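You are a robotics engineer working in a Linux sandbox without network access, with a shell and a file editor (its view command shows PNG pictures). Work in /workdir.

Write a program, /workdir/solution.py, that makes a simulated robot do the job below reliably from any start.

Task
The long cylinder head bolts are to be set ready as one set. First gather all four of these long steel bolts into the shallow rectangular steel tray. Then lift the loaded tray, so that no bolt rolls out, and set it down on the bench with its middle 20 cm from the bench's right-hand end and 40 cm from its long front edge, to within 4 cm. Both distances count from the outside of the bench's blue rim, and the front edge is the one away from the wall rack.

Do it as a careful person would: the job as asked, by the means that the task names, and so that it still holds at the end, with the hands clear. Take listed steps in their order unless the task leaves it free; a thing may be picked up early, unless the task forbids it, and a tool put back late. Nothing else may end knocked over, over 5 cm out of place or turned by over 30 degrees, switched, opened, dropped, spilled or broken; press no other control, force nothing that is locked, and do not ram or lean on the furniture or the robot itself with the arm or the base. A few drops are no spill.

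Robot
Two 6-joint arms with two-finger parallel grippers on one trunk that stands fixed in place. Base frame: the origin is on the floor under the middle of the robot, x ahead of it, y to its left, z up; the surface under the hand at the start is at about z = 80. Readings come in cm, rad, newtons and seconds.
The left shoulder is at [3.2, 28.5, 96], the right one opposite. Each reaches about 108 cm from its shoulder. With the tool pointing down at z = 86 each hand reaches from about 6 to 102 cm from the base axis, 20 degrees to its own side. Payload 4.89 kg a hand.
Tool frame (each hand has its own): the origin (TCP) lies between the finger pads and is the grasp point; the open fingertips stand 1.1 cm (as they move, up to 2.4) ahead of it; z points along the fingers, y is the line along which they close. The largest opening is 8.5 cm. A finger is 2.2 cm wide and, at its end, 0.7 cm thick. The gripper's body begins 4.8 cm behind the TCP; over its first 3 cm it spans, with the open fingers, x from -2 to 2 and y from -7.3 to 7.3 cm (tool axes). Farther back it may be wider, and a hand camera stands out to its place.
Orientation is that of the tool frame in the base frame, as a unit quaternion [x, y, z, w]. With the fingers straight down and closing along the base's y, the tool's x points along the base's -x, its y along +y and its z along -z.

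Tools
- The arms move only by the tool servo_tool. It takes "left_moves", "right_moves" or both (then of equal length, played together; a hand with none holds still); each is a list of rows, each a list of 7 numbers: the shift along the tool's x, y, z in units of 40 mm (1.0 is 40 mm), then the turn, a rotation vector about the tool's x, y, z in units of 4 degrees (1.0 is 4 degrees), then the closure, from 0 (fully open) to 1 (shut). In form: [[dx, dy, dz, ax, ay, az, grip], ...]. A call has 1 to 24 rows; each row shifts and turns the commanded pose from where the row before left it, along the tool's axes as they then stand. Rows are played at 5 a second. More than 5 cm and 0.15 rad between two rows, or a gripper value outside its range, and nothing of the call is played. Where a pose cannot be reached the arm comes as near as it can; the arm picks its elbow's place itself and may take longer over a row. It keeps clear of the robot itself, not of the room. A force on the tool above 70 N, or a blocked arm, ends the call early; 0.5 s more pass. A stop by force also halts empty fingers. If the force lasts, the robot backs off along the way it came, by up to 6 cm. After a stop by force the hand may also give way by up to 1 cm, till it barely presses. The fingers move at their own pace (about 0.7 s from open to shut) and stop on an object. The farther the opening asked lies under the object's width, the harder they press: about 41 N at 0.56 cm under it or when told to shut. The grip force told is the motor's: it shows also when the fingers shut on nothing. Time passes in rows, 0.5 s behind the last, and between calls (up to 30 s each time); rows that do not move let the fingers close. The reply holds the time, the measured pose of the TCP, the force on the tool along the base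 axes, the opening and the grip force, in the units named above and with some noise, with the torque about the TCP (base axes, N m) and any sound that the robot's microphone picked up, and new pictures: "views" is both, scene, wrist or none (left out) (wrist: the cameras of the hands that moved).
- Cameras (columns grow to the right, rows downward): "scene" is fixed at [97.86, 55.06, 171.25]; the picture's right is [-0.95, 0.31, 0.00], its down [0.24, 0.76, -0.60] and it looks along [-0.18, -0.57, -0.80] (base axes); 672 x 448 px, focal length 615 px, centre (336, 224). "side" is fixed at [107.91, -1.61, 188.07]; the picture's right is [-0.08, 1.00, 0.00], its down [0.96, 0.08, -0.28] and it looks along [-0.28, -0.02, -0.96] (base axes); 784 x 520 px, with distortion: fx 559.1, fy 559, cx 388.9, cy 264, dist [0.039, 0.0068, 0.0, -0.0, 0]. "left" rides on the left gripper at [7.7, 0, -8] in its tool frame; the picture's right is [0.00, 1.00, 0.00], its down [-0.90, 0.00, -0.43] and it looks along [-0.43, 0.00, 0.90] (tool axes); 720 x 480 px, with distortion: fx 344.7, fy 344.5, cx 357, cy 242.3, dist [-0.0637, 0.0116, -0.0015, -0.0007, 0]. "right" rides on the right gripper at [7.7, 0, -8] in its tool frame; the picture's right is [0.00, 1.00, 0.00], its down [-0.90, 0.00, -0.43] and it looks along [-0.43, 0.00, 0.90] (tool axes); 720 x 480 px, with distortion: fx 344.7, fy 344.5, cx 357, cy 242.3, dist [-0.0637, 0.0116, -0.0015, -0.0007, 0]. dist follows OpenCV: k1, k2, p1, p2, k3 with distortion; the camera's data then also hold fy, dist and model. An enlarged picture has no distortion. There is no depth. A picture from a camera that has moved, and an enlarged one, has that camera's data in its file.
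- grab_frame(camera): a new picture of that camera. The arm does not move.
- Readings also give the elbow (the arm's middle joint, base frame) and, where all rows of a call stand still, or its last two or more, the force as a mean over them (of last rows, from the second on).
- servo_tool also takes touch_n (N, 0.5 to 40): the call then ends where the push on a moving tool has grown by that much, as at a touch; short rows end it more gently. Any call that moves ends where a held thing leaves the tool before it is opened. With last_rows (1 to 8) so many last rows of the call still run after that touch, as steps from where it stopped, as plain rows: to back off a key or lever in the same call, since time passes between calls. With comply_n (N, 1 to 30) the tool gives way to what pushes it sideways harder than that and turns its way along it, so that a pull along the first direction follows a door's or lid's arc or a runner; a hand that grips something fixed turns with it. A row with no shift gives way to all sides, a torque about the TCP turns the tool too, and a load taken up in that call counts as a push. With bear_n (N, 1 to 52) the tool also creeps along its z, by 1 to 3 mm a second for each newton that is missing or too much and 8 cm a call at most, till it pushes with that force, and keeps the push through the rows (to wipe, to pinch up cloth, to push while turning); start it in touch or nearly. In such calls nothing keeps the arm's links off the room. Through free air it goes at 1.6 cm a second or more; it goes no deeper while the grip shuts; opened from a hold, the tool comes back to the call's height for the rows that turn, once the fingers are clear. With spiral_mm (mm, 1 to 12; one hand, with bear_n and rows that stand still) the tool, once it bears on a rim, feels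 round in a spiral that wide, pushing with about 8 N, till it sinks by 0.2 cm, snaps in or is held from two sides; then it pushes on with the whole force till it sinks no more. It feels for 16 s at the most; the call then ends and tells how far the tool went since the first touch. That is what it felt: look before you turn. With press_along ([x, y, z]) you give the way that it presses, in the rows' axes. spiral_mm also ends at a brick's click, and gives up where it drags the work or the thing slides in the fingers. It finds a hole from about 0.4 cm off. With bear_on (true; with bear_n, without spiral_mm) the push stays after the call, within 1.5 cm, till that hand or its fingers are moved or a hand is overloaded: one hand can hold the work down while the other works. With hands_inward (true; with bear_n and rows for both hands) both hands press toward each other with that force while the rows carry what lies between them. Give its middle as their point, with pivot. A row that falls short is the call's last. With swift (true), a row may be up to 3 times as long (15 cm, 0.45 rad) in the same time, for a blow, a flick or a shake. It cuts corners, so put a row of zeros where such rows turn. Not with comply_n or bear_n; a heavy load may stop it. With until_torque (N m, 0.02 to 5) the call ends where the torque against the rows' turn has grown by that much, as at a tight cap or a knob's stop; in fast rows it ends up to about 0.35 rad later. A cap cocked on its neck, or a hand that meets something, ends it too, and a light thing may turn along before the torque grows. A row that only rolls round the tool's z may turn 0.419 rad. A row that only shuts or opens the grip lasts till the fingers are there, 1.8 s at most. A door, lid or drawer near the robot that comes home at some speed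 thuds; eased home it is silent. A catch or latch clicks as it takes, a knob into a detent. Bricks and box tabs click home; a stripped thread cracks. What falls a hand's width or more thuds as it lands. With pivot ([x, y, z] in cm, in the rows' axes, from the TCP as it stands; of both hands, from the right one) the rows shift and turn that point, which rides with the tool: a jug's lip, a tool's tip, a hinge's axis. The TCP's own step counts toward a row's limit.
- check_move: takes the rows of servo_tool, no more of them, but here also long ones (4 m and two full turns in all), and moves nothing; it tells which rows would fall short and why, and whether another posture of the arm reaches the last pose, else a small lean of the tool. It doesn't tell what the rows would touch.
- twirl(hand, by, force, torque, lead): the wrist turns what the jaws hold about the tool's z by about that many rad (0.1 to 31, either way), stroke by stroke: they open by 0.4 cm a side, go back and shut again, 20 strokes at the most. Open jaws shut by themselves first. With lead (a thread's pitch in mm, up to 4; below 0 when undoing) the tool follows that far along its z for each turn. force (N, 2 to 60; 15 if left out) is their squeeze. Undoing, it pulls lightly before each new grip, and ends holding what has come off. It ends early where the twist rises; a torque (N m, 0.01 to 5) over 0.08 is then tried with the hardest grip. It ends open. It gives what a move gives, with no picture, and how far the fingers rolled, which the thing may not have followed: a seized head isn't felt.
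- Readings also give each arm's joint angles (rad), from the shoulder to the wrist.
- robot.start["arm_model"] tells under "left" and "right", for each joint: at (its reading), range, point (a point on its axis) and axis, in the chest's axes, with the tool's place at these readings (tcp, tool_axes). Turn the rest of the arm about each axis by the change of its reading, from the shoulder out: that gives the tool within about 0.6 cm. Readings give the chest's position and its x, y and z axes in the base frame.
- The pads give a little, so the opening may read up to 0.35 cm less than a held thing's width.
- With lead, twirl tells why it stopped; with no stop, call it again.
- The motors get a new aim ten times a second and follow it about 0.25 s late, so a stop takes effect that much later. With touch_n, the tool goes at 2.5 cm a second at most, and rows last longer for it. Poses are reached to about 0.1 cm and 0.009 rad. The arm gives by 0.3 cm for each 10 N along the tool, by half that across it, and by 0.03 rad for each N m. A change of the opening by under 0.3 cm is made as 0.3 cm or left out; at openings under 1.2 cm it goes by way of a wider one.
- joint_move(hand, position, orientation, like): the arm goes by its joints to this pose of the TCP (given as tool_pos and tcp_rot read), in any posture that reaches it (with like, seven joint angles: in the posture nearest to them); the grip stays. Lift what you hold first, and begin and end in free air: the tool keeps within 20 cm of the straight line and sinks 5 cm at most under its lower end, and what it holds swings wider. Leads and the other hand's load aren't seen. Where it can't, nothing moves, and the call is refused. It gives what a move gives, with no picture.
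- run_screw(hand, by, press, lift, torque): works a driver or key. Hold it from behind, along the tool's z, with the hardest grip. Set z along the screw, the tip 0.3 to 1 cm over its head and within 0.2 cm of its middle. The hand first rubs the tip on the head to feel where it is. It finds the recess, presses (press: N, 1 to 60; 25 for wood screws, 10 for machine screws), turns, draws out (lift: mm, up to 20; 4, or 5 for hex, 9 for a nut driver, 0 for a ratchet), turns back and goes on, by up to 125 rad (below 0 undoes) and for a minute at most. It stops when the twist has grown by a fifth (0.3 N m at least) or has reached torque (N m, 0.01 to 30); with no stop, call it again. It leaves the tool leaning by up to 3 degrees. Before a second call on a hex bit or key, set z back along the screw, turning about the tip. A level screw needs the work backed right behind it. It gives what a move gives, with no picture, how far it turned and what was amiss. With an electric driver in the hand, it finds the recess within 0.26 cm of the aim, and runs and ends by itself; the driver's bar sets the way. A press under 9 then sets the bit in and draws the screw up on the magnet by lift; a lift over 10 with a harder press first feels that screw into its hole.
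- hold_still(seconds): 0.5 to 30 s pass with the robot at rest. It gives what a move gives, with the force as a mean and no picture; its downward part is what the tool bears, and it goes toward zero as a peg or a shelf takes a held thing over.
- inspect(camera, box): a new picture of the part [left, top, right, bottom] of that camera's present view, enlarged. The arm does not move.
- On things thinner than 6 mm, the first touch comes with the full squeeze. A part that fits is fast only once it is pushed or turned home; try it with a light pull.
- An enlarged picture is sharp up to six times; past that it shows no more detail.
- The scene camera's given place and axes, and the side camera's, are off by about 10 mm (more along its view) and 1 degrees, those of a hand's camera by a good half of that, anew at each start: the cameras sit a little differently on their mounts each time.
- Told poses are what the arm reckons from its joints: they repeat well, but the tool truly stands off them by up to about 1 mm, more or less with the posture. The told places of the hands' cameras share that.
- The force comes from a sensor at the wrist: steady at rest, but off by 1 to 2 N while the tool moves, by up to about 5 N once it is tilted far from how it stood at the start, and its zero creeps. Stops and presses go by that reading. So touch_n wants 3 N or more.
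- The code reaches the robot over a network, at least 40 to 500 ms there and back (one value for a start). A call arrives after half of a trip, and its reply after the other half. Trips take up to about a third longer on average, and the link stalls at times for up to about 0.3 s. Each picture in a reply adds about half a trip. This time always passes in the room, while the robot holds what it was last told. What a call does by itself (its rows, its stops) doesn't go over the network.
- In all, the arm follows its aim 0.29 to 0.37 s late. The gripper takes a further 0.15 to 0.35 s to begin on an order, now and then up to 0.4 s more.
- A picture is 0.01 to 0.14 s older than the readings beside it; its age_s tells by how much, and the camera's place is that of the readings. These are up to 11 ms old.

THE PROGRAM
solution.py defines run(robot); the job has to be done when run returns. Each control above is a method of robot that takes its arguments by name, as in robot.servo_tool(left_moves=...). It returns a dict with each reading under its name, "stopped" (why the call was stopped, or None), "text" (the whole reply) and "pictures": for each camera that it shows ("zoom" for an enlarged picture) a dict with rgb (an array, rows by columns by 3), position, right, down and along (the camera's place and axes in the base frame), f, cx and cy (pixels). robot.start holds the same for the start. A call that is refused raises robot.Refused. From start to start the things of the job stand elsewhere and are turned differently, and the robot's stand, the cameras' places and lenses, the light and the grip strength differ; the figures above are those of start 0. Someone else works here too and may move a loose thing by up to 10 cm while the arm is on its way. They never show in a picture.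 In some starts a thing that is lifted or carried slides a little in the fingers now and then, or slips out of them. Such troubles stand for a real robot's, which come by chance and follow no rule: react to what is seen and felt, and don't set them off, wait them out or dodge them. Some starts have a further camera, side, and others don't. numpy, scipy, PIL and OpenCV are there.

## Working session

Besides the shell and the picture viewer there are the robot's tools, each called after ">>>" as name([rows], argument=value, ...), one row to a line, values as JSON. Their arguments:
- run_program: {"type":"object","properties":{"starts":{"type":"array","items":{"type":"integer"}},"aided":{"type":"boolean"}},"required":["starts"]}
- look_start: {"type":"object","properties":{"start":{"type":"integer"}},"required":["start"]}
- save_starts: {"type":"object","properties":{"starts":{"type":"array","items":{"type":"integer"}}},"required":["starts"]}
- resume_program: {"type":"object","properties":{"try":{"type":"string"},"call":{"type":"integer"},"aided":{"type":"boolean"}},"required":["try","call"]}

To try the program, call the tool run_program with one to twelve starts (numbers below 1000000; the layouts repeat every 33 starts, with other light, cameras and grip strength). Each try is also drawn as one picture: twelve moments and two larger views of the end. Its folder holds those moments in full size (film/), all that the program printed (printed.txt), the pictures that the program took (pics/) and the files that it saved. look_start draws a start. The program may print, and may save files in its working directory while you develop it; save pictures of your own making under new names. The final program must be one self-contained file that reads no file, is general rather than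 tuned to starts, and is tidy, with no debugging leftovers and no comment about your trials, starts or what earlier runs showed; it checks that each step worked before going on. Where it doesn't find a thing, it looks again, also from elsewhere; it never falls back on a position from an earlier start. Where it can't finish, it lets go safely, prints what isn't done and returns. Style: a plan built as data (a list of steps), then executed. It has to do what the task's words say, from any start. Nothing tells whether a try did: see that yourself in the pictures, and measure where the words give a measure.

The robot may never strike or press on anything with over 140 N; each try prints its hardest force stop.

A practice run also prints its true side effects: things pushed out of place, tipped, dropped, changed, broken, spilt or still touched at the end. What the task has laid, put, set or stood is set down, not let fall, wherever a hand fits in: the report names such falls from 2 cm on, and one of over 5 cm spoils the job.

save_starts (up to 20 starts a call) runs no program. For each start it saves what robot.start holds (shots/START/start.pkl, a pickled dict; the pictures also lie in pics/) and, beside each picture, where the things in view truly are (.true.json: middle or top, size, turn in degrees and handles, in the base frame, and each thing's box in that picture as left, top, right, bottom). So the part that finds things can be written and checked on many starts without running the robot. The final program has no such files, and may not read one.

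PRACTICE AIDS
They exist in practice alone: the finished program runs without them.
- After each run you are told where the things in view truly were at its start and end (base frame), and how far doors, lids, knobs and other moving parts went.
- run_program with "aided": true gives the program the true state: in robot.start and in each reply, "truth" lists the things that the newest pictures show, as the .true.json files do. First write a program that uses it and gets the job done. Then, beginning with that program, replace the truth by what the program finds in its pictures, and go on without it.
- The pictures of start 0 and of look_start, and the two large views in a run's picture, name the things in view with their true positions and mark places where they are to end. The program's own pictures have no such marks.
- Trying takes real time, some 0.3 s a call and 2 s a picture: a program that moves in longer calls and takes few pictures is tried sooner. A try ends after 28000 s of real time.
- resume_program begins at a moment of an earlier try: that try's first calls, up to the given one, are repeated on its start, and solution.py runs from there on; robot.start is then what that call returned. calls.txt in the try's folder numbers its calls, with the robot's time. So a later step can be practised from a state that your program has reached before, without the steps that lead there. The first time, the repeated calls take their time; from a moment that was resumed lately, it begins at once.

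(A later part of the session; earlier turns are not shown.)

>>> run_program(starts=[99,100,103,104,105,109,110,111,114,115,116,117])

```text
start 99: the program ran to its end; ended at 207 s after 93 calls; force stops 0; side effects: none; picture: runs/018_start99/film.png
truly, at the start (base frame, cm): cylinder head bolt middle [73.5, 14.0, 80.7], turned -90.0 degrees; cam cap tray top [91.6, 8.1, 80.3], turned 77.0 degrees; cylinder head bolt middle [73.5, 4.0, 80.7], turned -90.0 degrees; cylinder head bolt middle [73.5, -6.0, 80.7], turned -90.0 degrees; cylinder head bolt middle [73.5, -16.0, 80.7], turned -90.0 degrees; cam cap tray middle [91.6, 8.1, 81.1], turned 77.0 degrees; far end of the workbench top [85.0, -1.0, 80.0], turned -90.0 degrees
truly, at the end (base frame, cm): cylinder head bolt middle [92.7, -17.9, 81.1], turned -12.0 degrees; cam cap tray top [88.6, -16.8, 80.3], turned 78.0 degrees; cylinder head bolt middle [90.3, -17.3, 81.1], turned -12.0 degrees; cylinder head bolt middle [87.6, -16.6, 81.1], turned -12.0 degrees; cylinder head bolt middle [84.8, -16.0, 81.1], turned -13.0 degrees; cam cap tray middle [88.6, -16.8, 81.1], turned 78.0 degrees; far end of the workbench top [85.0, -1.0, 80.0], turned -90.0 degrees; socket middle [110.0, -26.0, 81.4], turned -90.0 degrees
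Done: the tray stands 0.2 cm from its place, and 4 of the 4 bolts show in it.

start 100: the program ran to its end; ended at 191 s after 92 calls; force stops 0; side effects: none; picture: runs/018_start100/film.png
truly, at the start (base frame, cm): cylinder head bolt middle [73.5, 14.0, 80.7], turned -90.0 degrees; cam cap tray top [90.8, 10.4, 80.3], turned -85.0 degrees; cylinder head bolt middle [73.5, 4.0, 80.7], turned -90.0 degrees; cylinder head bolt middle [73.5, -6.0, 80.7], turned -90.0 degrees; cylinder head bolt middle [73.5, -16.0, 80.7], turned -90.0 degrees; cam cap tray middle [90.8, 10.4, 81.1], turned -85.0 degrees; far end of the workbench top [85.0, -1.0, 80.0], turned -90.0 degrees
truly, at the end (base frame, cm): cylinder head bolt middle [93.3, -16.6, 81.1], turned -175.0 degrees; cam cap tray top [89.2, -17.0, 80.3], turned -86.0 degrees; cylinder head bolt middle [90.2, -16.6, 81.1], turned -175.0 degrees; cylinder head bolt middle [87.5, -17.0, 81.1], turned -175.0 degrees; cylinder head bolt middle [84.8, -17.1, 81.1], turned -176.0 degrees; cam cap tray middle [89.2, -17.0, 81.1], turned -86.0 degrees; far end of the workbench top [85.0, -1.0, 80.0], turned -90.0 degrees; socket middle [110.0, -26.0, 81.4], turned -90.0 degrees
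Done: the tray stands 0.3 cm from its place, and 4 of the 4 bolts show in it.

start 103: the program ran to its end; ended at 197 s after 91 calls; force stops 0; side effects: none; picture: runs/018_start103/film.png
truly, at the start (base frame, cm): cylinder head bolt middle [73.5, 9.0, 80.7], turned -90.0 degrees; cam cap tray top [90.6, 2.1, 80.3], turned -92.0 degrees; cylinder head bolt middle [73.5, -1.0, 80.7], turned -90.0 degrees; cylinder head bolt middle [73.5, -11.0, 80.7], turned -90.0 degrees; cylinder head bolt middle [73.5, -21.0, 80.7], turned -90.0 degrees; cam cap tray middle [90.6, 2.1, 81.1], turned -92.0 degrees; far end of the workbench top [85.0, -6.0, 80.0], turned -90.0 degrees
truly, at the end (base frame, cm): cylinder head bolt middle [93.2, -22.3, 81.1], turned -3.0 degrees; cam cap tray top [89.0, -21.9, 80.3], turned -92.0 degrees; cylinder head bolt middle [90.7, -22.3, 81.1], turned -3.0 degrees; cylinder head bolt middle [87.8, -22.0, 81.1], turned -3.0 degrees; cylinder head bolt middle [85.0, -21.6, 81.1], turned 178.0 degrees; cam cap tray middle [89.0, -21.9, 81.1], turned -92.0 degrees; far end of the workbench top [85.0, -6.0, 80.0], turned -90.0 degrees; socket middle [110.0, -31.0, 81.4], turned -90.0 degrees
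Done: the tray stands 0.1 cm from its place, and 4 of the 4 bolts show in it.

start 104: the program ran to its end; ended at 197 s after 92 calls; force stops 0; side effects: none; picture: runs/018_start104/film.png
truly, at the start (base frame, cm): cylinder head bolt middle [68.5, 9.0, 80.7], turned -90.0 degrees; cam cap tray top [86.9, 5.2, 80.3], turned -79.0 degrees; cylinder head bolt middle [68.5, -1.0, 80.7], turned -90.0 degrees; cylinder head bolt middle [68.5, -11.0, 80.7], turned -90.0 degrees; cylinder head bolt middle [68.5, -21.0, 80.7], turned -90.0 degrees; cam cap tray middle [86.9, 5.2, 81.1], turned -79.0 degrees; far end of the workbench top [80.0, -6.0, 80.0], turned -90.0 degrees
truly, at the end (base frame, cm): cylinder head bolt middle [87.8, -21.1, 81.1], turned -168.0 degrees; cam cap tray top [83.8, -22.1, 80.3], turned -79.0 degrees; cylinder head bolt middle [85.0, -21.7, 81.1], turned -169.0 degrees; cylinder head bolt middle [82.2, -22.4, 81.1], turned -168.0 degrees; cylinder head bolt middle [79.6, -22.8, 81.1], turned -170.0 degrees; cam cap tray middle [83.8, -22.1, 81.1], turned -79.0 degrees; far end of the workbench top [80.0, -6.0, 80.0], turned -90.0 degrees; socket middle [105.0, -31.0, 81.4], turned -90.0 degrees
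Done: the tray stands 0.2 cm from its place, and 4 of the 4 bolts show in it.

start 105: the program ran to its end; ended at 217 s after 92 calls; force stops 0; side effects: none; picture: runs/018_start105/film.png
truly, at the start (base frame, cm): cylinder head bolt middle [68.5, 14.0, 80.7], turned -90.0 degrees; cam cap tray top [86.3, 7.1, 80.3], turned 77.0 degrees; cylinder head bolt middle [68.5, 4.0, 80.7], turned -90.0 degrees; cylinder head bolt middle [68.5, -6.0, 80.7], turned -90.0 degrees; cylinder head bolt middle [68.5, -16.0, 80.7], turned -90.0 degrees; cam cap tray middle [86.3, 7.1, 81.1], turned 77.0 degrees; far end of the workbench top [80.0, -1.0, 80.0], turned -90.0 degrees
truly, at the end (base frame, cm): cylinder head bolt middle [87.8, -18.3, 81.1], turned -13.0 degrees; cam cap tray top [83.8, -17.0, 80.3], turned 77.0 degrees; cylinder head bolt middle [85.3, -17.7, 81.1], turned -14.0 degrees; cylinder head bolt middle [82.6, -17.0, 81.1], turned -13.0 degrees; cylinder head bolt middle [79.8, -16.4, 81.1], turned -13.0 degrees; cam cap tray middle [83.8, -17.0, 81.1], turned 77.0 degrees; far end of the workbench top [80.0, -1.0, 80.0], turned -90.0 degrees; socket middle [105.0, -26.0, 81.4], turned -90.0 degrees
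Done: the tray stands 0.1 cm from its place, and 4 of the 4 bolts show in it.

start 109: the program ran to its end; ended at 224 s after 92 calls; force stops 0; side effects: none; picture: runs/018_start109/film.png
truly, at the start (base frame, cm): cylinder head bolt middle [68.5, 19.0, 80.7], turned -90.0 degrees; cam cap tray top [84.6, 14.1, 80.3], turned -93.0 degrees; cylinder head bolt middle [68.5, 9.0, 80.7], turned -90.0 degrees; cylinder head bolt middle [68.5, -1.0, 80.7], turned -90.0 degrees; cylinder head bolt middle [68.5, -11.0, 80.7], turned -90.0 degrees; cam cap tray middle [84.6, 14.1, 81.1], turned -93.0 degrees; far end of the workbench top [80.0, 4.0, 80.0], turned -90.0 degrees; used oil filter middle [98.2, 61.0, 110.0], turned -115.0 degrees
truly, at the end (base frame, cm): cylinder head bolt middle [88.0, -12.1, 81.1], turned -3.0 degrees; cam cap tray top [83.8, -11.8, 80.3], turned -93.0 degrees; cylinder head bolt middle [85.0, -12.0, 81.1], turned -2.0 degrees; cylinder head bolt middle [82.3, -11.9, 81.1], turned -3.0 degrees; cylinder head bolt middle [79.6, -11.6, 81.1], turned -2.0 degrees; cam cap tray middle [83.8, -11.8, 81.1], turned -93.0 degrees; far end of the workbench top [80.0, 4.0, 80.0], turned -90.0 degrees; socket middle [105.0, -21.0, 81.4], turned -90.0 degrees
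Done: the tray stands 0.1 cm from its place, and 4 of the 4 bolts show in it.

start 110: the program ran to its end; ended at 199 s after 93 calls; force stops 0; side effects: none; picture: runs/018_start110/film.png
truly, at the start (base frame, cm): cylinder head bolt middle [73.5, 9.0, 80.7], turned -90.0 degrees; cam cap tray top [92.7, 3.3, 80.3], turned -74.0 degrees; cylinder head bolt middle [73.5, -1.0, 80.7], turned -90.0 degrees; cylinder head bolt middle [73.5, -11.0, 80.7], turned -90.0 degrees; cylinder head bolt middle [73.5, -21.0, 80.7], turned -90.0 degrees; cam cap tray middle [92.7, 3.3, 81.1], turned -74.0 degrees; far end of the workbench top [85.0, -6.0, 80.0], turned -90.0 degrees
truly, at the end (base frame, cm): cylinder head bolt middle [93.3, -20.6, 81.1], turned -164.0 degrees; cam cap tray top [89.2, -22.0, 80.3], turned -74.0 degrees; cylinder head bolt middle [90.7, -21.4, 81.1], turned -164.0 degrees; cylinder head bolt middle [88.1, -22.0, 81.1], turned -164.0 degrees; cylinder head bolt middle [85.4, -22.9, 81.1], turned -164.0 degrees; cam cap tray middle [89.2, -22.0, 81.1], turned -74.0 degrees; far end of the workbench top [85.0, -6.0, 80.0], turned -90.0 degrees; socket middle [110.0, -31.0, 81.4], turned -90.0 degrees
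Done: the tray stands 0.3 cm from its place, and 4 of the 4 bolts show in it.

start 111: the program ran to its end; ended at 199 s after 92 calls; force stops 0; side effects: none; picture: runs/018_start111/film.png
truly, at the start (base frame, cm): cylinder head bolt middle [73.5, 14.0, 80.7], turned -90.0 degrees; cam cap tray top [91.9, 10.5, 80.3], turned 107.0 degrees; cylinder head bolt middle [73.5, 4.0, 80.7], turned -90.0 degrees; cylinder head bolt middle [73.5, -6.0, 80.7], turned -90.0 degrees; cylinder head bolt middle [73.5, -16.0, 80.7], turned -90.0 degrees; cam cap tray middle [91.9, 10.5, 81.1], turned 107.0 degrees; far end of the workbench top [85.0, -1.0, 80.0], turned -90.0 degrees
truly, at the end (base frame, cm): cylinder head bolt middle [92.8, -15.5, 81.1], turned -163.0 degrees; cam cap tray top [88.9, -16.9, 80.3], turned 107.0 degrees; cylinder head bolt middle [90.3, -16.1, 81.1], turned -163.0 degrees; cylinder head bolt middle [87.9, -17.1, 81.1], turned -163.0 degrees; cylinder head bolt middle [85.2, -17.9, 81.1], turned -163.0 degrees; cam cap tray middle [88.9, -16.9, 81.1], turned 107.0 degrees; far end of the workbench top [85.0, -1.0, 80.0], turned -90.0 degrees; socket middle [110.0, -26.0, 81.4], turned -90.0 degrees
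Done: the tray stands 0.2 cm from its place, and 4 of the 4 bolts show in it.

start 114: the program ran to its end; ended at 209 s after 91 calls; force stops 0; side effects: none; picture: runs/018_start114/film.png
truly, at the start (base frame, cm): cylinder head bolt middle [73.5, 19.0, 80.7], turned -90.0 degrees; cam cap tray top [91.0, 14.0, 80.3], turned -90.0 degrees; cylinder head bolt middle [73.5, 9.0, 80.7], turned -90.0 degrees; cylinder head bolt middle [73.5, -1.0, 80.7], turned -90.0 degrees; cylinder head bolt middle [73.5, -11.0, 80.7], turned -90.0 degrees; cam cap tray middle [91.0, 14.0, 81.1], turned -90.0 degrees; far end of the workbench top [85.0, 4.0, 80.0], turned -90.0 degrees
truly, at the end (base frame, cm): cylinder head bolt middle [92.8, -11.6, 81.1], turned -179.0 degrees; cam cap tray top [88.6, -11.8, 80.3], turned -90.0 degrees; cylinder head bolt middle [89.8, -11.6, 81.1], turned -180.0 degrees; cylinder head bolt middle [87.0, -11.6, 81.1], turned -180.0 degrees; cylinder head bolt middle [84.3, -11.7, 81.1], turned -180.0 degrees; cam cap tray middle [88.6, -11.8, 81.1], turned -90.0 degrees; far end of the workbench top [85.0, 4.0, 80.0], turned -90.0 degrees; socket middle [110.0, -21.0, 81.4], turned -90.0 degrees
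Done: the tray stands 0.2 cm from its place, and 4 of the 4 bolts show in it.

start 115: the program ran to its end; ended at 177 s after 91 calls; force stops 0; side effects: none; picture: runs/018_start115/film.png
truly, at the start (base frame, cm): cylinder head bolt middle [73.5, 14.0, 80.7], turned -90.0 degrees; cam cap tray top [91.5, 8.7, 80.3], turned 0.0 degrees; cylinder head bolt middle [73.5, 4.0, 80.7], turned -90.0 degrees; cylinder head bolt middle [73.5, -6.0, 80.7], turned -90.0 degrees; cylinder head bolt middle [73.5, -16.0, 80.7], turned -90.0 degrees; cam cap tray middle [91.5, 8.7, 81.1], turned 0.0 degrees; far end of the workbench top [85.0, -1.0, 80.0], turned -90.0 degrees
truly, at the end (base frame, cm): cylinder head bolt middle [88.4, -21.1, 81.1], turned -90.0 degrees; cam cap tray top [88.9, -16.9, 80.3], turned 0.0 degrees; cylinder head bolt middle [88.6, -18.5, 81.1], turned -90.0 degrees; cylinder head bolt middle [88.7, -15.7, 81.1], turned -89.0 degrees; cylinder head bolt middle [88.8, -13.0, 81.1], turned -90.0 degrees; cam cap tray middle [88.9, -16.9, 81.1], turned 0.0 degrees; far end of the workbench top [85.0, -1.0, 80.0], turned -90.0 degrees; socket middle [110.0, -26.0, 81.4], turned -90.0 degrees
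Done: the tray stands 0.0 cm from its place, and 4 of the 4 bolts show in it.

start 116: the program ran to its end; ended at 206 s after 93 calls; force stops 0; side effects: none; picture: runs/018_start116/film.png
truly, at the start (base frame, cm): cylinder head bolt middle [73.5, 14.0, 80.7], turned -90.0 degrees; cam cap tray top [92.9, 9.7, 80.3], turned -174.0 degrees; cylinder head bolt middle [73.5, 4.0, 80.7], turned -90.0 degrees; cylinder head bolt middle [73.5, -6.0, 80.7], turned -90.0 degrees; cylinder head bolt middle [73.5, -16.0, 80.7], turned -90.0 degrees; cam cap tray middle [92.9, 9.7, 81.1], turned -174.0 degrees; far end of the workbench top [85.0, -1.0, 80.0], turned -90.0 degrees
truly, at the end (base frame, cm): cylinder head bolt middle [88.8, -21.1, 81.1], turned -84.0 degrees; cam cap tray top [88.7, -16.7, 80.3], turned -174.0 degrees; cylinder head bolt middle [88.5, -18.3, 81.1], turned -84.0 degrees; cylinder head bolt middle [88.3, -15.4, 81.1], turned -84.0 degrees; cylinder head bolt middle [88.0, -12.6, 81.1], turned -84.0 degrees; cam cap tray middle [88.7, -16.7, 81.1], turned -174.0 degrees; far end of the workbench top [85.0, -1.0, 80.0], turned -90.0 degrees; socket middle [110.0, -26.0, 81.4], turned -90.0 degrees
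Done: the tray stands 0.2 cm from its place, and 4 of the 4 bolts show in it.

start 117: the program ran to its end; ended at 203 s after 93 calls; force stops 0; side effects: none; picture: runs/018_start117/film.png
truly, at the start (base frame, cm): cylinder head bolt middle [68.5, 9.0, 80.7], turned -90.0 degrees; cam cap tray top [84.7, 2.9, 80.3], turned 89.0 degrees; cylinder head bolt middle [68.5, -1.0, 80.7], turned -90.0 degrees; cylinder head bolt middle [68.5, -11.0, 80.7], turned -90.0 degrees; cylinder head bolt middle [68.5, -21.0, 80.7], turned -90.0 degrees; cam cap tray middle [84.7, 2.9, 81.1], turned 89.0 degrees; far end of the workbench top [80.0, -6.0, 80.0], turned -90.0 degrees; cam pulley middle [82.9, 47.6, 134.8], turned to -0.0 degrees (shut 0.0, open 360.0)
truly, at the end (base frame, cm): cylinder head bolt middle [87.9, -22.3, 81.1], turned -1.0 degrees; cam cap tray top [83.6, -21.9, 80.3], turned 89.0 degrees; cylinder head bolt middle [85.0, -22.1, 81.1], turned -1.0 degrees; cylinder head bolt middle [82.2, -22.1, 81.1], turned 0.0 degrees; cylinder head bolt middle [79.5, -22.0, 81.1], turned -1.0 degrees; cam cap tray middle [83.6, -21.9, 81.1], turned 89.0 degrees; far end of the workbench top [80.0, -6.0, 80.0], turned -90.0 degrees; socket middle [105.0, -31.0, 81.4], turned -90.0 degrees
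truly, parts that move: cam pulley turns from 0 (shut) to 360 (open) degrees: -0 at the start, -0 to -0 on the way, -0 at the end
Done: the tray stands 0.3 cm from its place, and 4 of the 4 bolts show in it.
```

>>> run_program(starts=[101,102,106,107,108,112,113,118,119,120,121])

```text
start 101: the program ran to its end; ended at 281 s after 114 calls; force stops 0; side effects: none; picture: runs/019_start101/film.png
truly, at the start (base frame, cm): cylinder head bolt middle [73.5, 19.0, 80.7], turned -90.0 degrees; cam cap tray top [92.0, 14.6, 80.3], turned 79.0 degrees; cylinder head bolt middle [73.5, 9.0, 80.7], turned -90.0 degrees; cylinder head bolt middle [73.5, -1.0, 80.7], turned -90.0 degrees; cylinder head bolt middle [73.5, -11.0, 80.7], turned -90.0 degrees; cam cap tray middle [92.0, 14.6, 81.1], turned 79.0 degrees; far end of the workbench top [85.0, 4.0, 80.0], turned -90.0 degrees
truly, at the end (base frame, cm): cylinder head bolt middle [92.7, -13.3, 81.1], turned -11.0 degrees; cam cap tray top [88.5, -12.2, 80.3], turned 79.0 degrees; cylinder head bolt middle [90.1, -12.7, 81.1], turned -11.0 degrees; cylinder head bolt middle [87.7, -12.2, 81.1], turned -11.0 degrees; cylinder head bolt middle [85.0, -11.6, 81.1], turned -11.0 degrees; cam cap tray middle [88.5, -12.2, 81.1], turned 79.0 degrees; far end of the workbench top [85.0, 4.0, 80.0], turned -90.0 degrees; socket middle [110.0, -21.0, 81.4], turned -90.0 degrees
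Setback in 'carry the tray to its place': stopped in row 7 (left hand): the held thing left the tool; the commanded pose is now the measured one
Done: the tray stands 0.4 cm from its place, and 4 of the 4 bolts show in it.

start 102: the program ran to its end; ended at 194 s after 92 calls; force stops 0; side effects: none; picture: runs/019_start102/film.png
truly, at the start (base frame, cm): cylinder head bolt middle [73.5, 9.0, 80.7], turned -90.0 degrees; cam cap tray top [90.4, 5.1, 80.3], turned -86.0 degrees; cylinder head bolt middle [73.5, -1.0, 80.7], turned -90.0 degrees; cylinder head bolt middle [73.5, -11.0, 80.7], turned -90.0 degrees; cylinder head bolt middle [73.5, -21.0, 80.7], turned -90.0 degrees; cam cap tray middle [90.4, 5.1, 81.1], turned -86.0 degrees; far end of the workbench top [85.0, -6.0, 80.0], turned -90.0 degrees
truly, at the end (base frame, cm): cylinder head bolt middle [93.2, -21.4, 81.1], turned -176.0 degrees; cam cap tray top [88.9, -21.8, 80.3], turned -86.0 degrees; cylinder head bolt middle [90.4, -21.5, 81.1], turned -176.0 degrees; cylinder head bolt middle [87.7, -21.7, 81.1], turned -176.0 degrees; cylinder head bolt middle [84.9, -21.9, 81.1], turned -175.0 degrees; cam cap tray middle [88.9, -21.8, 81.1], turned -86.0 degrees; far end of the workbench top [85.0, -6.0, 80.0], turned -90.0 degrees; socket middle [110.0, -31.0, 81.4], turned -90.0 degrees
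Done: the tray stands 0.2 cm from its place, and 4 of the 4 bolts show in it.

start 106: the program ran to its end; ended at 211 s after 93 calls; force stops 0; side effects: none; picture: runs/019_start106/film.png
truly, at the start (base frame, cm): cylinder head bolt middle [73.5, 14.0, 80.7], turned -90.0 degrees; cam cap tray top [92.5, 10.9, 80.3], turned -9.0 degrees; cylinder head bolt middle [73.5, 4.0, 80.7], turned -90.0 degrees; cylinder head bolt middle [73.5, -6.0, 80.7], turned -90.0 degrees; cylinder head bolt middle [73.5, -16.0, 80.7], turned -90.0 degrees; cam cap tray middle [92.5, 10.9, 81.1], turned -9.0 degrees; far end of the workbench top [85.0, -1.0, 80.0], turned -90.0 degrees; used oil filter middle [103.2, 56.0, 110.0], turned -115.0 degrees
truly, at the end (base frame, cm): cylinder head bolt middle [88.2, -21.2, 81.1], turned -99.0 degrees; cam cap tray top [89.1, -17.0, 80.3], turned -8.0 degrees; cylinder head bolt middle [88.7, -18.4, 81.1], turned -98.0 degrees; cylinder head bolt middle [89.1, -15.8, 81.1], turned -98.0 degrees; cylinder head bolt middle [89.6, -13.0, 81.1], turned -98.0 degrees; cam cap tray middle [89.1, -17.0, 81.1], turned -8.0 degrees; far end of the workbench top [85.0, -1.0, 80.0], turned -90.0 degrees; socket middle [110.0, -26.0, 81.4], turned -90.0 degrees
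Done: the tray stands 0.4 cm from its place, and 4 of the 4 bolts show in it.

start 107: the program ran to its end; ended at 219 s after 94 calls; force stops 0; side effects: none; picture: runs/019_start107/film.png
truly, at the start (base frame, cm): cylinder head bolt middle [78.5, 9.0, 80.7], turned -90.0 degrees; cam cap tray top [97.3, 2.7, 80.3], turned -86.0 degrees; cylinder head bolt middle [78.5, -1.0, 80.7], turned -90.0 degrees; cylinder head bolt middle [78.5, -11.0, 80.7], turned -90.0 degrees; cylinder head bolt middle [78.5, -21.0, 80.7], turned -90.0 degrees; cam cap tray middle [97.3, 2.7, 81.1], turned -86.0 degrees; far end of the workbench top [90.0, -6.0, 80.0], turned -90.0 degrees
truly, at the end (base frame, cm): cylinder head bolt middle [99.3, -21.9, 81.1], turned 90.0 degrees; cam cap tray top [93.8, -22.0, 80.3], turned -86.0 degrees; cylinder head bolt middle [96.4, -22.0, 81.1], turned 6.0 degrees; cylinder head bolt middle [93.5, -22.0, 81.2], turned -176.0 degrees; cylinder head bolt middle [90.9, -22.0, 81.1], turned -176.0 degrees; cam cap tray middle [93.8, -22.0, 81.1], turned -86.0 degrees; far end of the workbench top [90.0, -6.0, 80.0], turned -90.0 degrees; socket middle [115.0, -31.0, 81.4], turned -90.0 degrees
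Done: the tray stands 0.0 cm from its place, and 4 of the 4 bolts show in it.

start 108: the program ran to its end; ended at 242 s after 94 calls; force stops 0; side effects: none; picture: runs/019_start108/film.png
truly, at the start (base frame, cm): cylinder head bolt middle [78.5, 9.0, 80.7], turned -90.0 degrees; cam cap tray top [97.8, 5.4, 80.3], turned -87.0 degrees; cylinder head bolt middle [78.5, -1.0, 80.7], turned -90.0 degrees; cylinder head bolt middle [78.5, -11.0, 80.7], turned -90.0 degrees; cylinder head bolt middle [78.5, -21.0, 80.7], turned -90.0 degrees; cam cap tray middle [97.8, 5.4, 81.1], turned -87.0 degrees; far end of the workbench top [90.0, -6.0, 80.0], turned -90.0 degrees
truly, at the end (base frame, cm): cylinder head bolt middle [98.6, -21.7, 81.1], turned -176.0 degrees; cam cap tray top [94.0, -22.1, 80.3], turned -87.0 degrees; cylinder head bolt middle [96.5, -22.1, 81.2], turned 5.0 degrees; cylinder head bolt middle [94.1, -21.9, 81.1], turned -177.0 degrees; cylinder head bolt middle [91.3, -21.9, 81.1], turned -177.0 degrees; cam cap tray middle [94.0, -22.1, 81.1], turned -87.0 degrees; far end of the workbench top [90.0, -6.0, 80.0], turned -90.0 degrees; socket middle [115.0, -31.0, 81.4], turned -90.0 degrees
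Done: the tray stands 0.1 cm from its place, and 4 of the 4 bolts show in it.

start 112: the program ran to its end; ended at 206 s after 93 calls; force stops 0; side effects: none; picture: runs/019_start112/film.png
truly, at the start (base frame, cm): cylinder head bolt middle [78.5, 9.0, 80.7], turned -90.0 degrees; cam cap tray top [96.6, 3.1, 80.3], turned 84.0 degrees; cylinder head bolt middle [78.5, -1.0, 80.7], turned -90.0 degrees; cylinder head bolt middle [78.5, -11.0, 80.7], turned -90.0 degrees; cylinder head bolt middle [78.5, -21.0, 80.7], turned -90.0 degrees; cam cap tray middle [96.6, 3.1, 81.1], turned 84.0 degrees; far end of the workbench top [90.0, -6.0, 80.0], turned -90.0 degrees
truly, at the end (base frame, cm): cylinder head bolt middle [99.1, -22.7, 81.1], turned 81.0 degrees; cam cap tray top [93.9, -22.1, 80.3], turned 84.0 degrees; cylinder head bolt middle [96.8, -22.7, 81.2], turned -5.0 degrees; cylinder head bolt middle [93.9, -21.9, 81.2], turned 174.0 degrees; cylinder head bolt middle [91.3, -21.6, 81.1], turned 174.0 degrees; cam cap tray middle [93.9, -22.1, 81.1], turned 84.0 degrees; far end of the workbench top [90.0, -6.0, 80.0], turned -90.0 degrees; socket middle [115.0, -31.0, 81.4], turned -90.0 degrees
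Done: the tray stands 0.1 cm from its place, and 4 of the 4 bolts show in it.

start 113: the program ran to its end; ended at 317 s after 125 calls; force stops 0; side effects: none; picture: runs/019_start113/film.png
truly, at the start (base frame, cm): cylinder head bolt middle [78.5, 14.0, 80.7], turned -90.0 degrees; cam cap tray top [97.7, 10.1, 80.3], turned -101.0 degrees; cylinder head bolt middle [78.5, 4.0, 80.7], turned -90.0 degrees; cylinder head bolt middle [78.5, -6.0, 80.7], turned -90.0 degrees; cylinder head bolt middle [78.5, -16.0, 80.7], turned -90.0 degrees; cam cap tray middle [97.7, 10.1, 81.1], turned -101.0 degrees; far end of the workbench top [90.0, -1.0, 80.0], turned -90.0 degrees
truly, at the end (base frame, cm): cylinder head bolt middle [99.2, -18.2, 81.2], turned -16.0 degrees; cam cap tray top [94.1, -17.0, 80.3], turned -101.0 degrees; cylinder head bolt middle [96.4, -17.6, 81.1], turned -11.0 degrees; cylinder head bolt middle [94.1, -17.0, 81.2], turned -12.0 degrees; cylinder head bolt middle [91.4, -16.7, 81.1], turned -10.0 degrees; cam cap tray middle [94.1, -17.0, 81.1], turned -101.0 degrees; far end of the workbench top [90.0, -1.0, 80.0], turned -90.0 degrees; socket middle [115.0, -26.0, 81.4], turned -90.0 degrees
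Setback in 'lay bolt 1 in the tray': stopped in row 6 (left hand): the held thing left the tool; the commanded pose is now the measured one
Setback in 'lay bolt 3 in the tray': stopped in row 6 (left hand): the held thing left the tool; the commanded pose is now the measured one
Done: the tray stands 0.3 cm from its place, and 4 of the 4 bolts show in it.

start 118: the program ran to its end; ended at 212 s after 93 calls; force stops 0; side effects: none; picture: runs/019_start118/film.png
truly, at the start (base frame, cm): cylinder head bolt middle [78.5, 9.0, 80.7], turned -90.0 degrees; cam cap tray top [96.0, 4.0, 80.3], turned -90.0 degrees; cylinder head bolt middle [78.5, -1.0, 80.7], turned -90.0 degrees; cylinder head bolt middle [78.5, -11.0, 80.7], turned -90.0 degrees; cylinder head bolt middle [78.5, -21.0, 80.7], turned -90.0 degrees; cam cap tray middle [96.0, 4.0, 81.1], turned -90.0 degrees; far end of the workbench top [90.0, -6.0, 80.0], turned -90.0 degrees
truly, at the end (base frame, cm): cylinder head bolt middle [98.7, -21.6, 81.1], turned -179.0 degrees; cam cap tray top [94.0, -22.0, 80.3], turned -90.0 degrees; cylinder head bolt middle [96.4, -21.6, 81.1], turned -179.0 degrees; cylinder head bolt middle [94.0, -21.7, 81.1], turned -180.0 degrees; cylinder head bolt middle [91.4, -21.6, 81.1], turned -180.0 degrees; cam cap tray middle [94.0, -22.0, 81.1], turned -90.0 degrees; far end of the workbench top [90.0, -6.0, 80.0], turned -90.0 degrees; socket middle [115.0, -31.0, 81.4], turned -90.0 degrees
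Done: the tray stands 0.2 cm from its place, and 4 of the 4 bolts show in it.

start 119: the program ran to its end; ended at 206 s after 92 calls; force stops 0; side effects: none; picture: runs/019_start119/film.png
truly, at the start (base frame, cm): cylinder head bolt middle [73.5, 9.0, 80.7], turned -90.0 degrees; cam cap tray top [91.0, 4.0, 80.3], turned -90.0 degrees; cylinder head bolt middle [73.5, -1.0, 80.7], turned -90.0 degrees; cylinder head bolt middle [73.5, -11.0, 80.7], turned -90.0 degrees; cylinder head bolt middle [73.5, -21.0, 80.7], turned -90.0 degrees; cam cap tray middle [91.0, 4.0, 81.1], turned -90.0 degrees; far end of the workbench top [85.0, -6.0, 80.0], turned -90.0 degrees
truly, at the end (base frame, cm): cylinder head bolt middle [93.2, -22.3, 81.1], turned 1.0 degrees; cam cap tray top [89.1, -22.1, 80.3], turned -90.0 degrees; cylinder head bolt middle [90.4, -22.0, 81.1], turned -179.0 degrees; cylinder head bolt middle [87.6, -22.0, 81.1], turned -180.0 degrees; cylinder head bolt middle [84.8, -22.1, 81.1], turned 180.0 degrees; cam cap tray middle [89.1, -22.1, 81.1], turned -90.0 degrees; far end of the workbench top [85.0, -6.0, 80.0], turned -90.0 degrees; socket middle [110.0, -31.0, 81.4], turned -90.0 degrees
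Done: the tray stands 0.3 cm from its place, and 4 of the 4 bolts show in it.

start 120: the program ran to its end; ended at 189 s after 91 calls; force stops 0; side effects: none; picture: runs/019_start120/film.png
truly, at the start (base frame, cm): cylinder head bolt middle [68.5, 14.0, 80.7], turned -90.0 degrees; cam cap tray top [86.0, 9.0, 80.3], turned -90.0 degrees; cylinder head bolt middle [68.5, 4.0, 80.7], turned -90.0 degrees; cylinder head bolt middle [68.5, -6.0, 80.7], turned -90.0 degrees; cylinder head bolt middle [68.5, -16.0, 80.7], turned -90.0 degrees; cam cap tray middle [86.0, 9.0, 81.1], turned -90.0 degrees; far end of the workbench top [80.0, -1.0, 80.0], turned -90.0 degrees; used oil filter middle [98.2, 56.0, 110.0], turned -115.0 degrees; stripped engine middle [95.8, 77.2, 110.2], turned -115.0 degrees
truly, at the end (base frame, cm): cylinder head bolt middle [88.3, -17.3, 81.1], turned 0.0 degrees; cam cap tray top [84.2, -17.0, 80.3], turned -90.0 degrees; cylinder head bolt middle [85.6, -16.9, 81.1], turned -180.0 degrees; cylinder head bolt middle [82.7, -16.9, 81.1], turned -180.0 degrees; cylinder head bolt middle [80.1, -17.0, 81.1], turned -180.0 degrees; cam cap tray middle [84.2, -17.0, 81.1], turned -90.0 degrees; far end of the workbench top [80.0, -1.0, 80.0], turned -90.0 degrees; socket middle [105.0, -26.0, 81.4], turned -90.0 degrees
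Done: the tray stands 0.2 cm from its place, and 4 of the 4 bolts show in it.

start 121: the program ran to its end; ended at 187 s after 91 calls; force stops 0; side effects: none; picture: runs/019_start121/film.png
truly, at the start (base frame, cm): cylinder head bolt middle [73.5, 14.0, 80.7], turned -90.0 degrees; cam cap tray top [91.0, 9.0, 80.3], turned -90.0 degrees; cylinder head bolt middle [73.5, 4.0, 80.7], turned -90.0 degrees; cylinder head bolt middle [73.5, -6.0, 80.7], turned -90.0 degrees; cylinder head bolt middle [73.5, -16.0, 80.7], turned -90.0 degrees; cam cap tray middle [91.0, 9.0, 81.1], turned -90.0 degrees; far end of the workbench top [85.0, -1.0, 80.0], turned -90.0 degrees; used oil filter middle [103.2, 56.0, 110.0], turned -115.0 degrees
truly, at the end (base frame, cm): cylinder head bolt middle [93.3, -16.5, 81.1], turned -180.0 degrees; cam cap tray top [88.9, -16.7, 80.3], turned -90.0 degrees; cylinder head bolt middle [90.6, -17.0, 81.1], turned 0.0 degrees; cylinder head bolt middle [88.0, -17.0, 81.1], turned 0.0 degrees; cylinder head bolt middle [85.3, -16.7, 81.1], turned -180.0 degrees; cam cap tray middle [88.9, -16.7, 81.1], turned -90.0 degrees; far end of the workbench top [85.0, -1.0, 80.0], turned -90.0 degrees; socket middle [110.0, -26.0, 81.4], turned -90.0 degrees
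Done: the tray stands 0.1 cm from its place, and 4 of the 4 bolts show in it.
```

```bash
cd /workdir/runs; python3 - <<'E'
import cv2,numpy as np
ims=[cv2.imread(f'019_start{s}/film.png')[600:] for s in (107,112)]
cv2.imwrite('/workdir/dev/m2.png',np.vstack(ims))
E
cat 019_start101/printed.txt 019_start113/printed.txt; grep -n -i -E "left the tool|thud|sound" 019_start101/calls.txt 019_start113/calls.txt | cut -c1-260; cmp /workdir/solution.py 019_start121/solution.py && cmp /workdir/solution.py 018_start99/solution.py && echo same
```

```text
Setback in 'carry the tray to its place': stopped in row 7 (left hand): the held thing left the tool; the commanded pose is now the measured one
Done: the tray stands 0.4 cm from its place, and 4 of the 4 bolts show in it.
Setback in 'lay bolt 1 in the tray': stopped in row 6 (left hand): the held thing left the tool; the commanded pose is now the measured one
Setback in 'lay bolt 3 in the tray': stopped in row 6 (left hand): the held thing left the tool; the commanded pose is now the measured one
Done: the tray stands 0.3 cm from its place, and 4 of the 4 bolts show in it.
same
```

View /workdir/dev/m2.png

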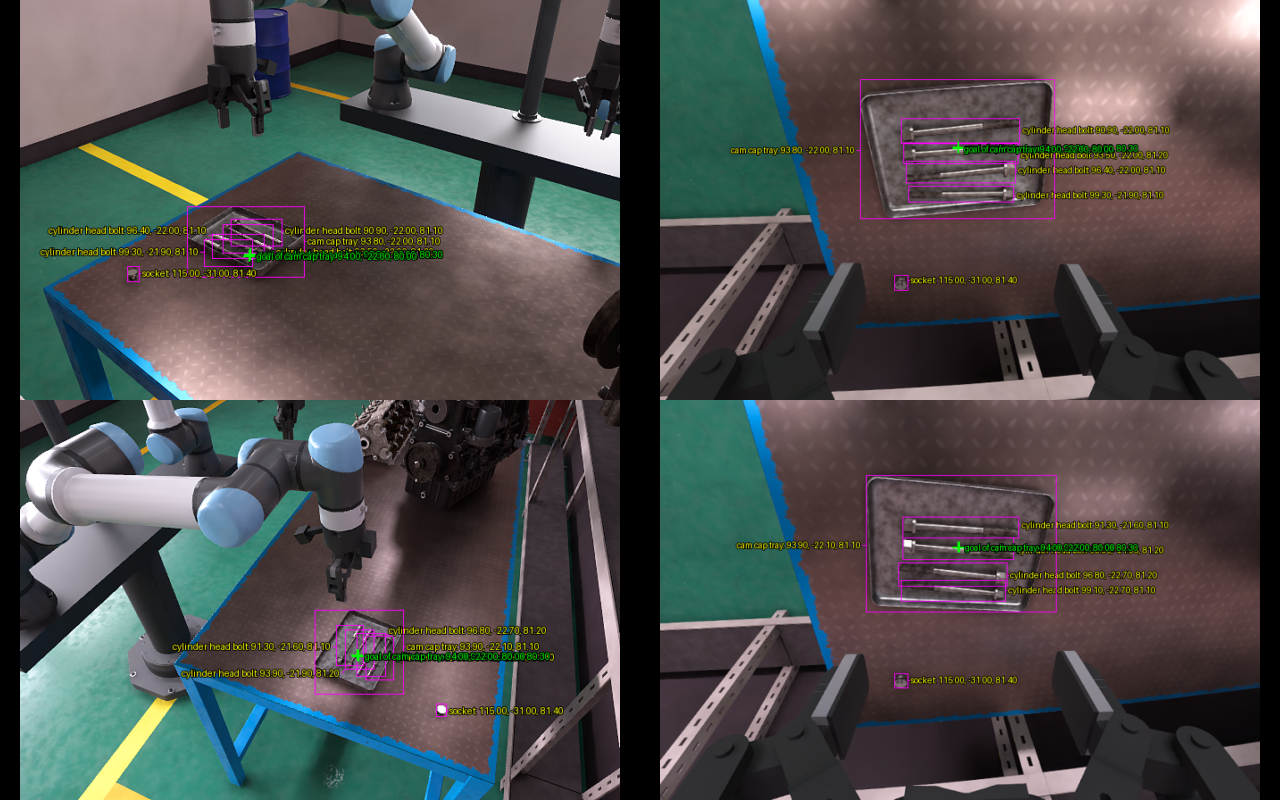

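View /workdir/runs/019_start101/film.png

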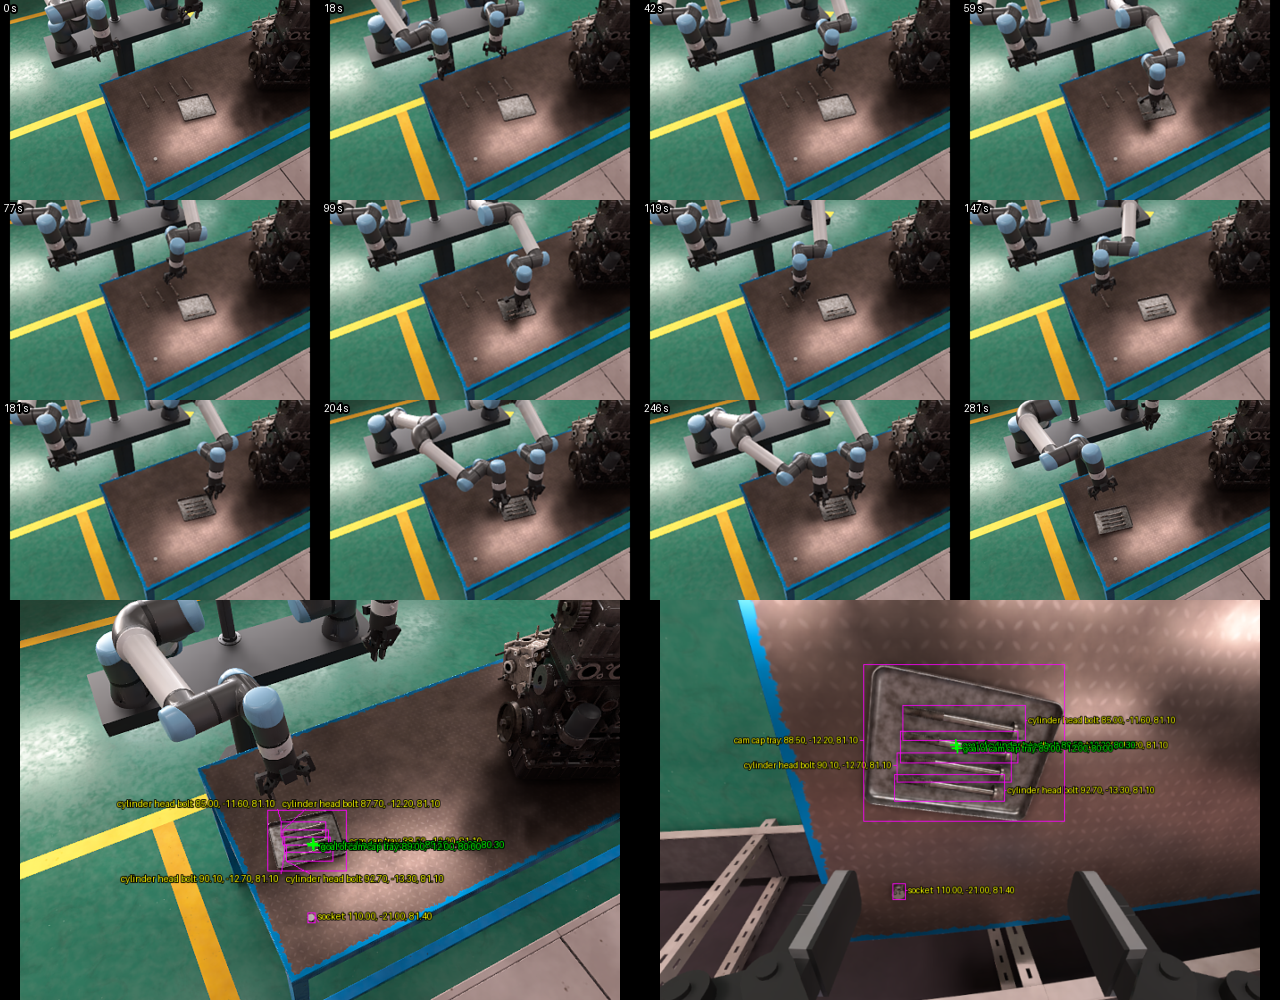

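View /workdir/runs/019_start113/film.png

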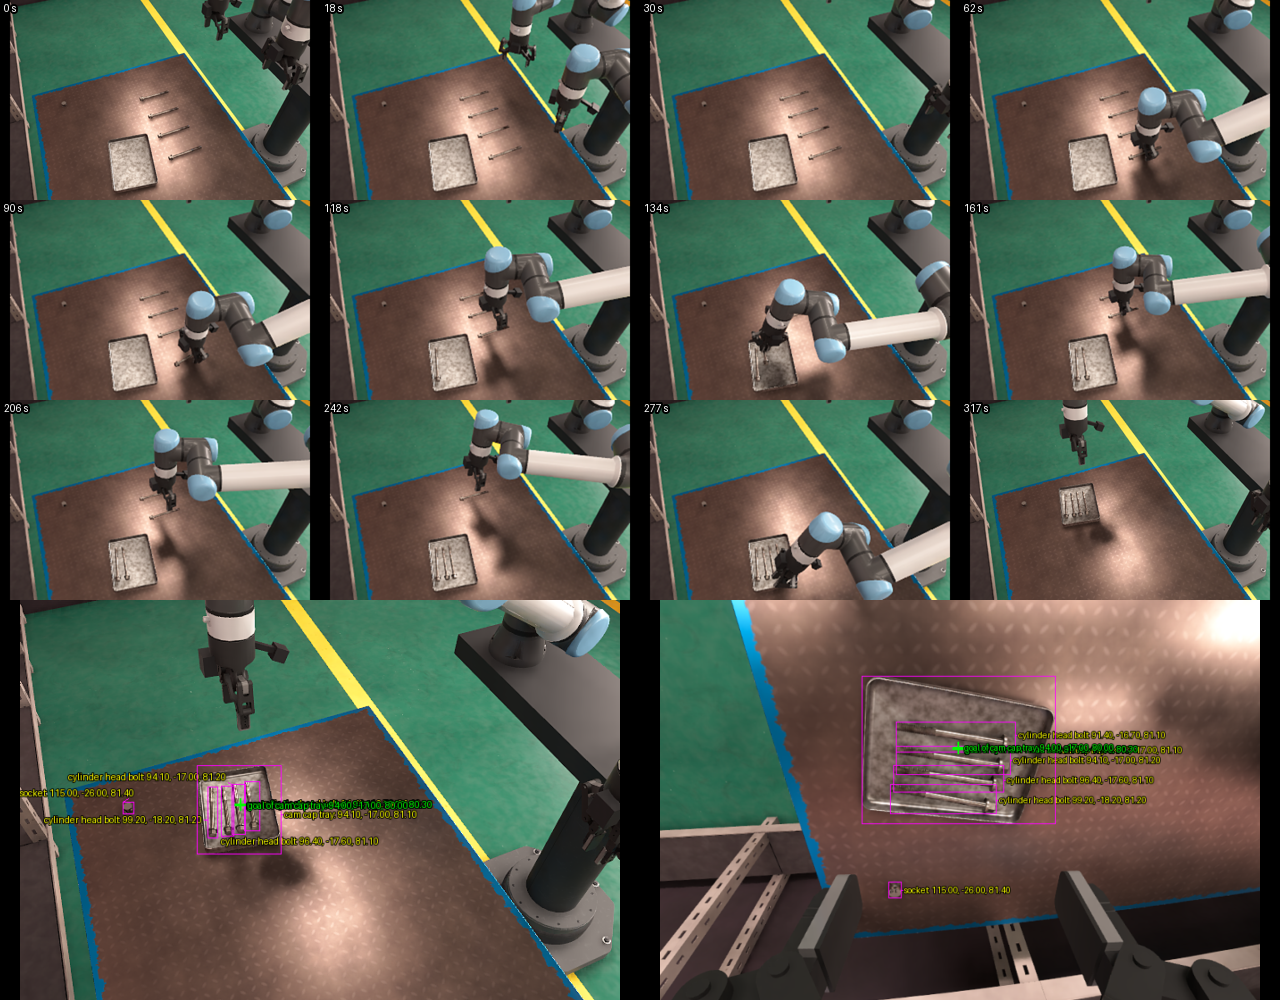

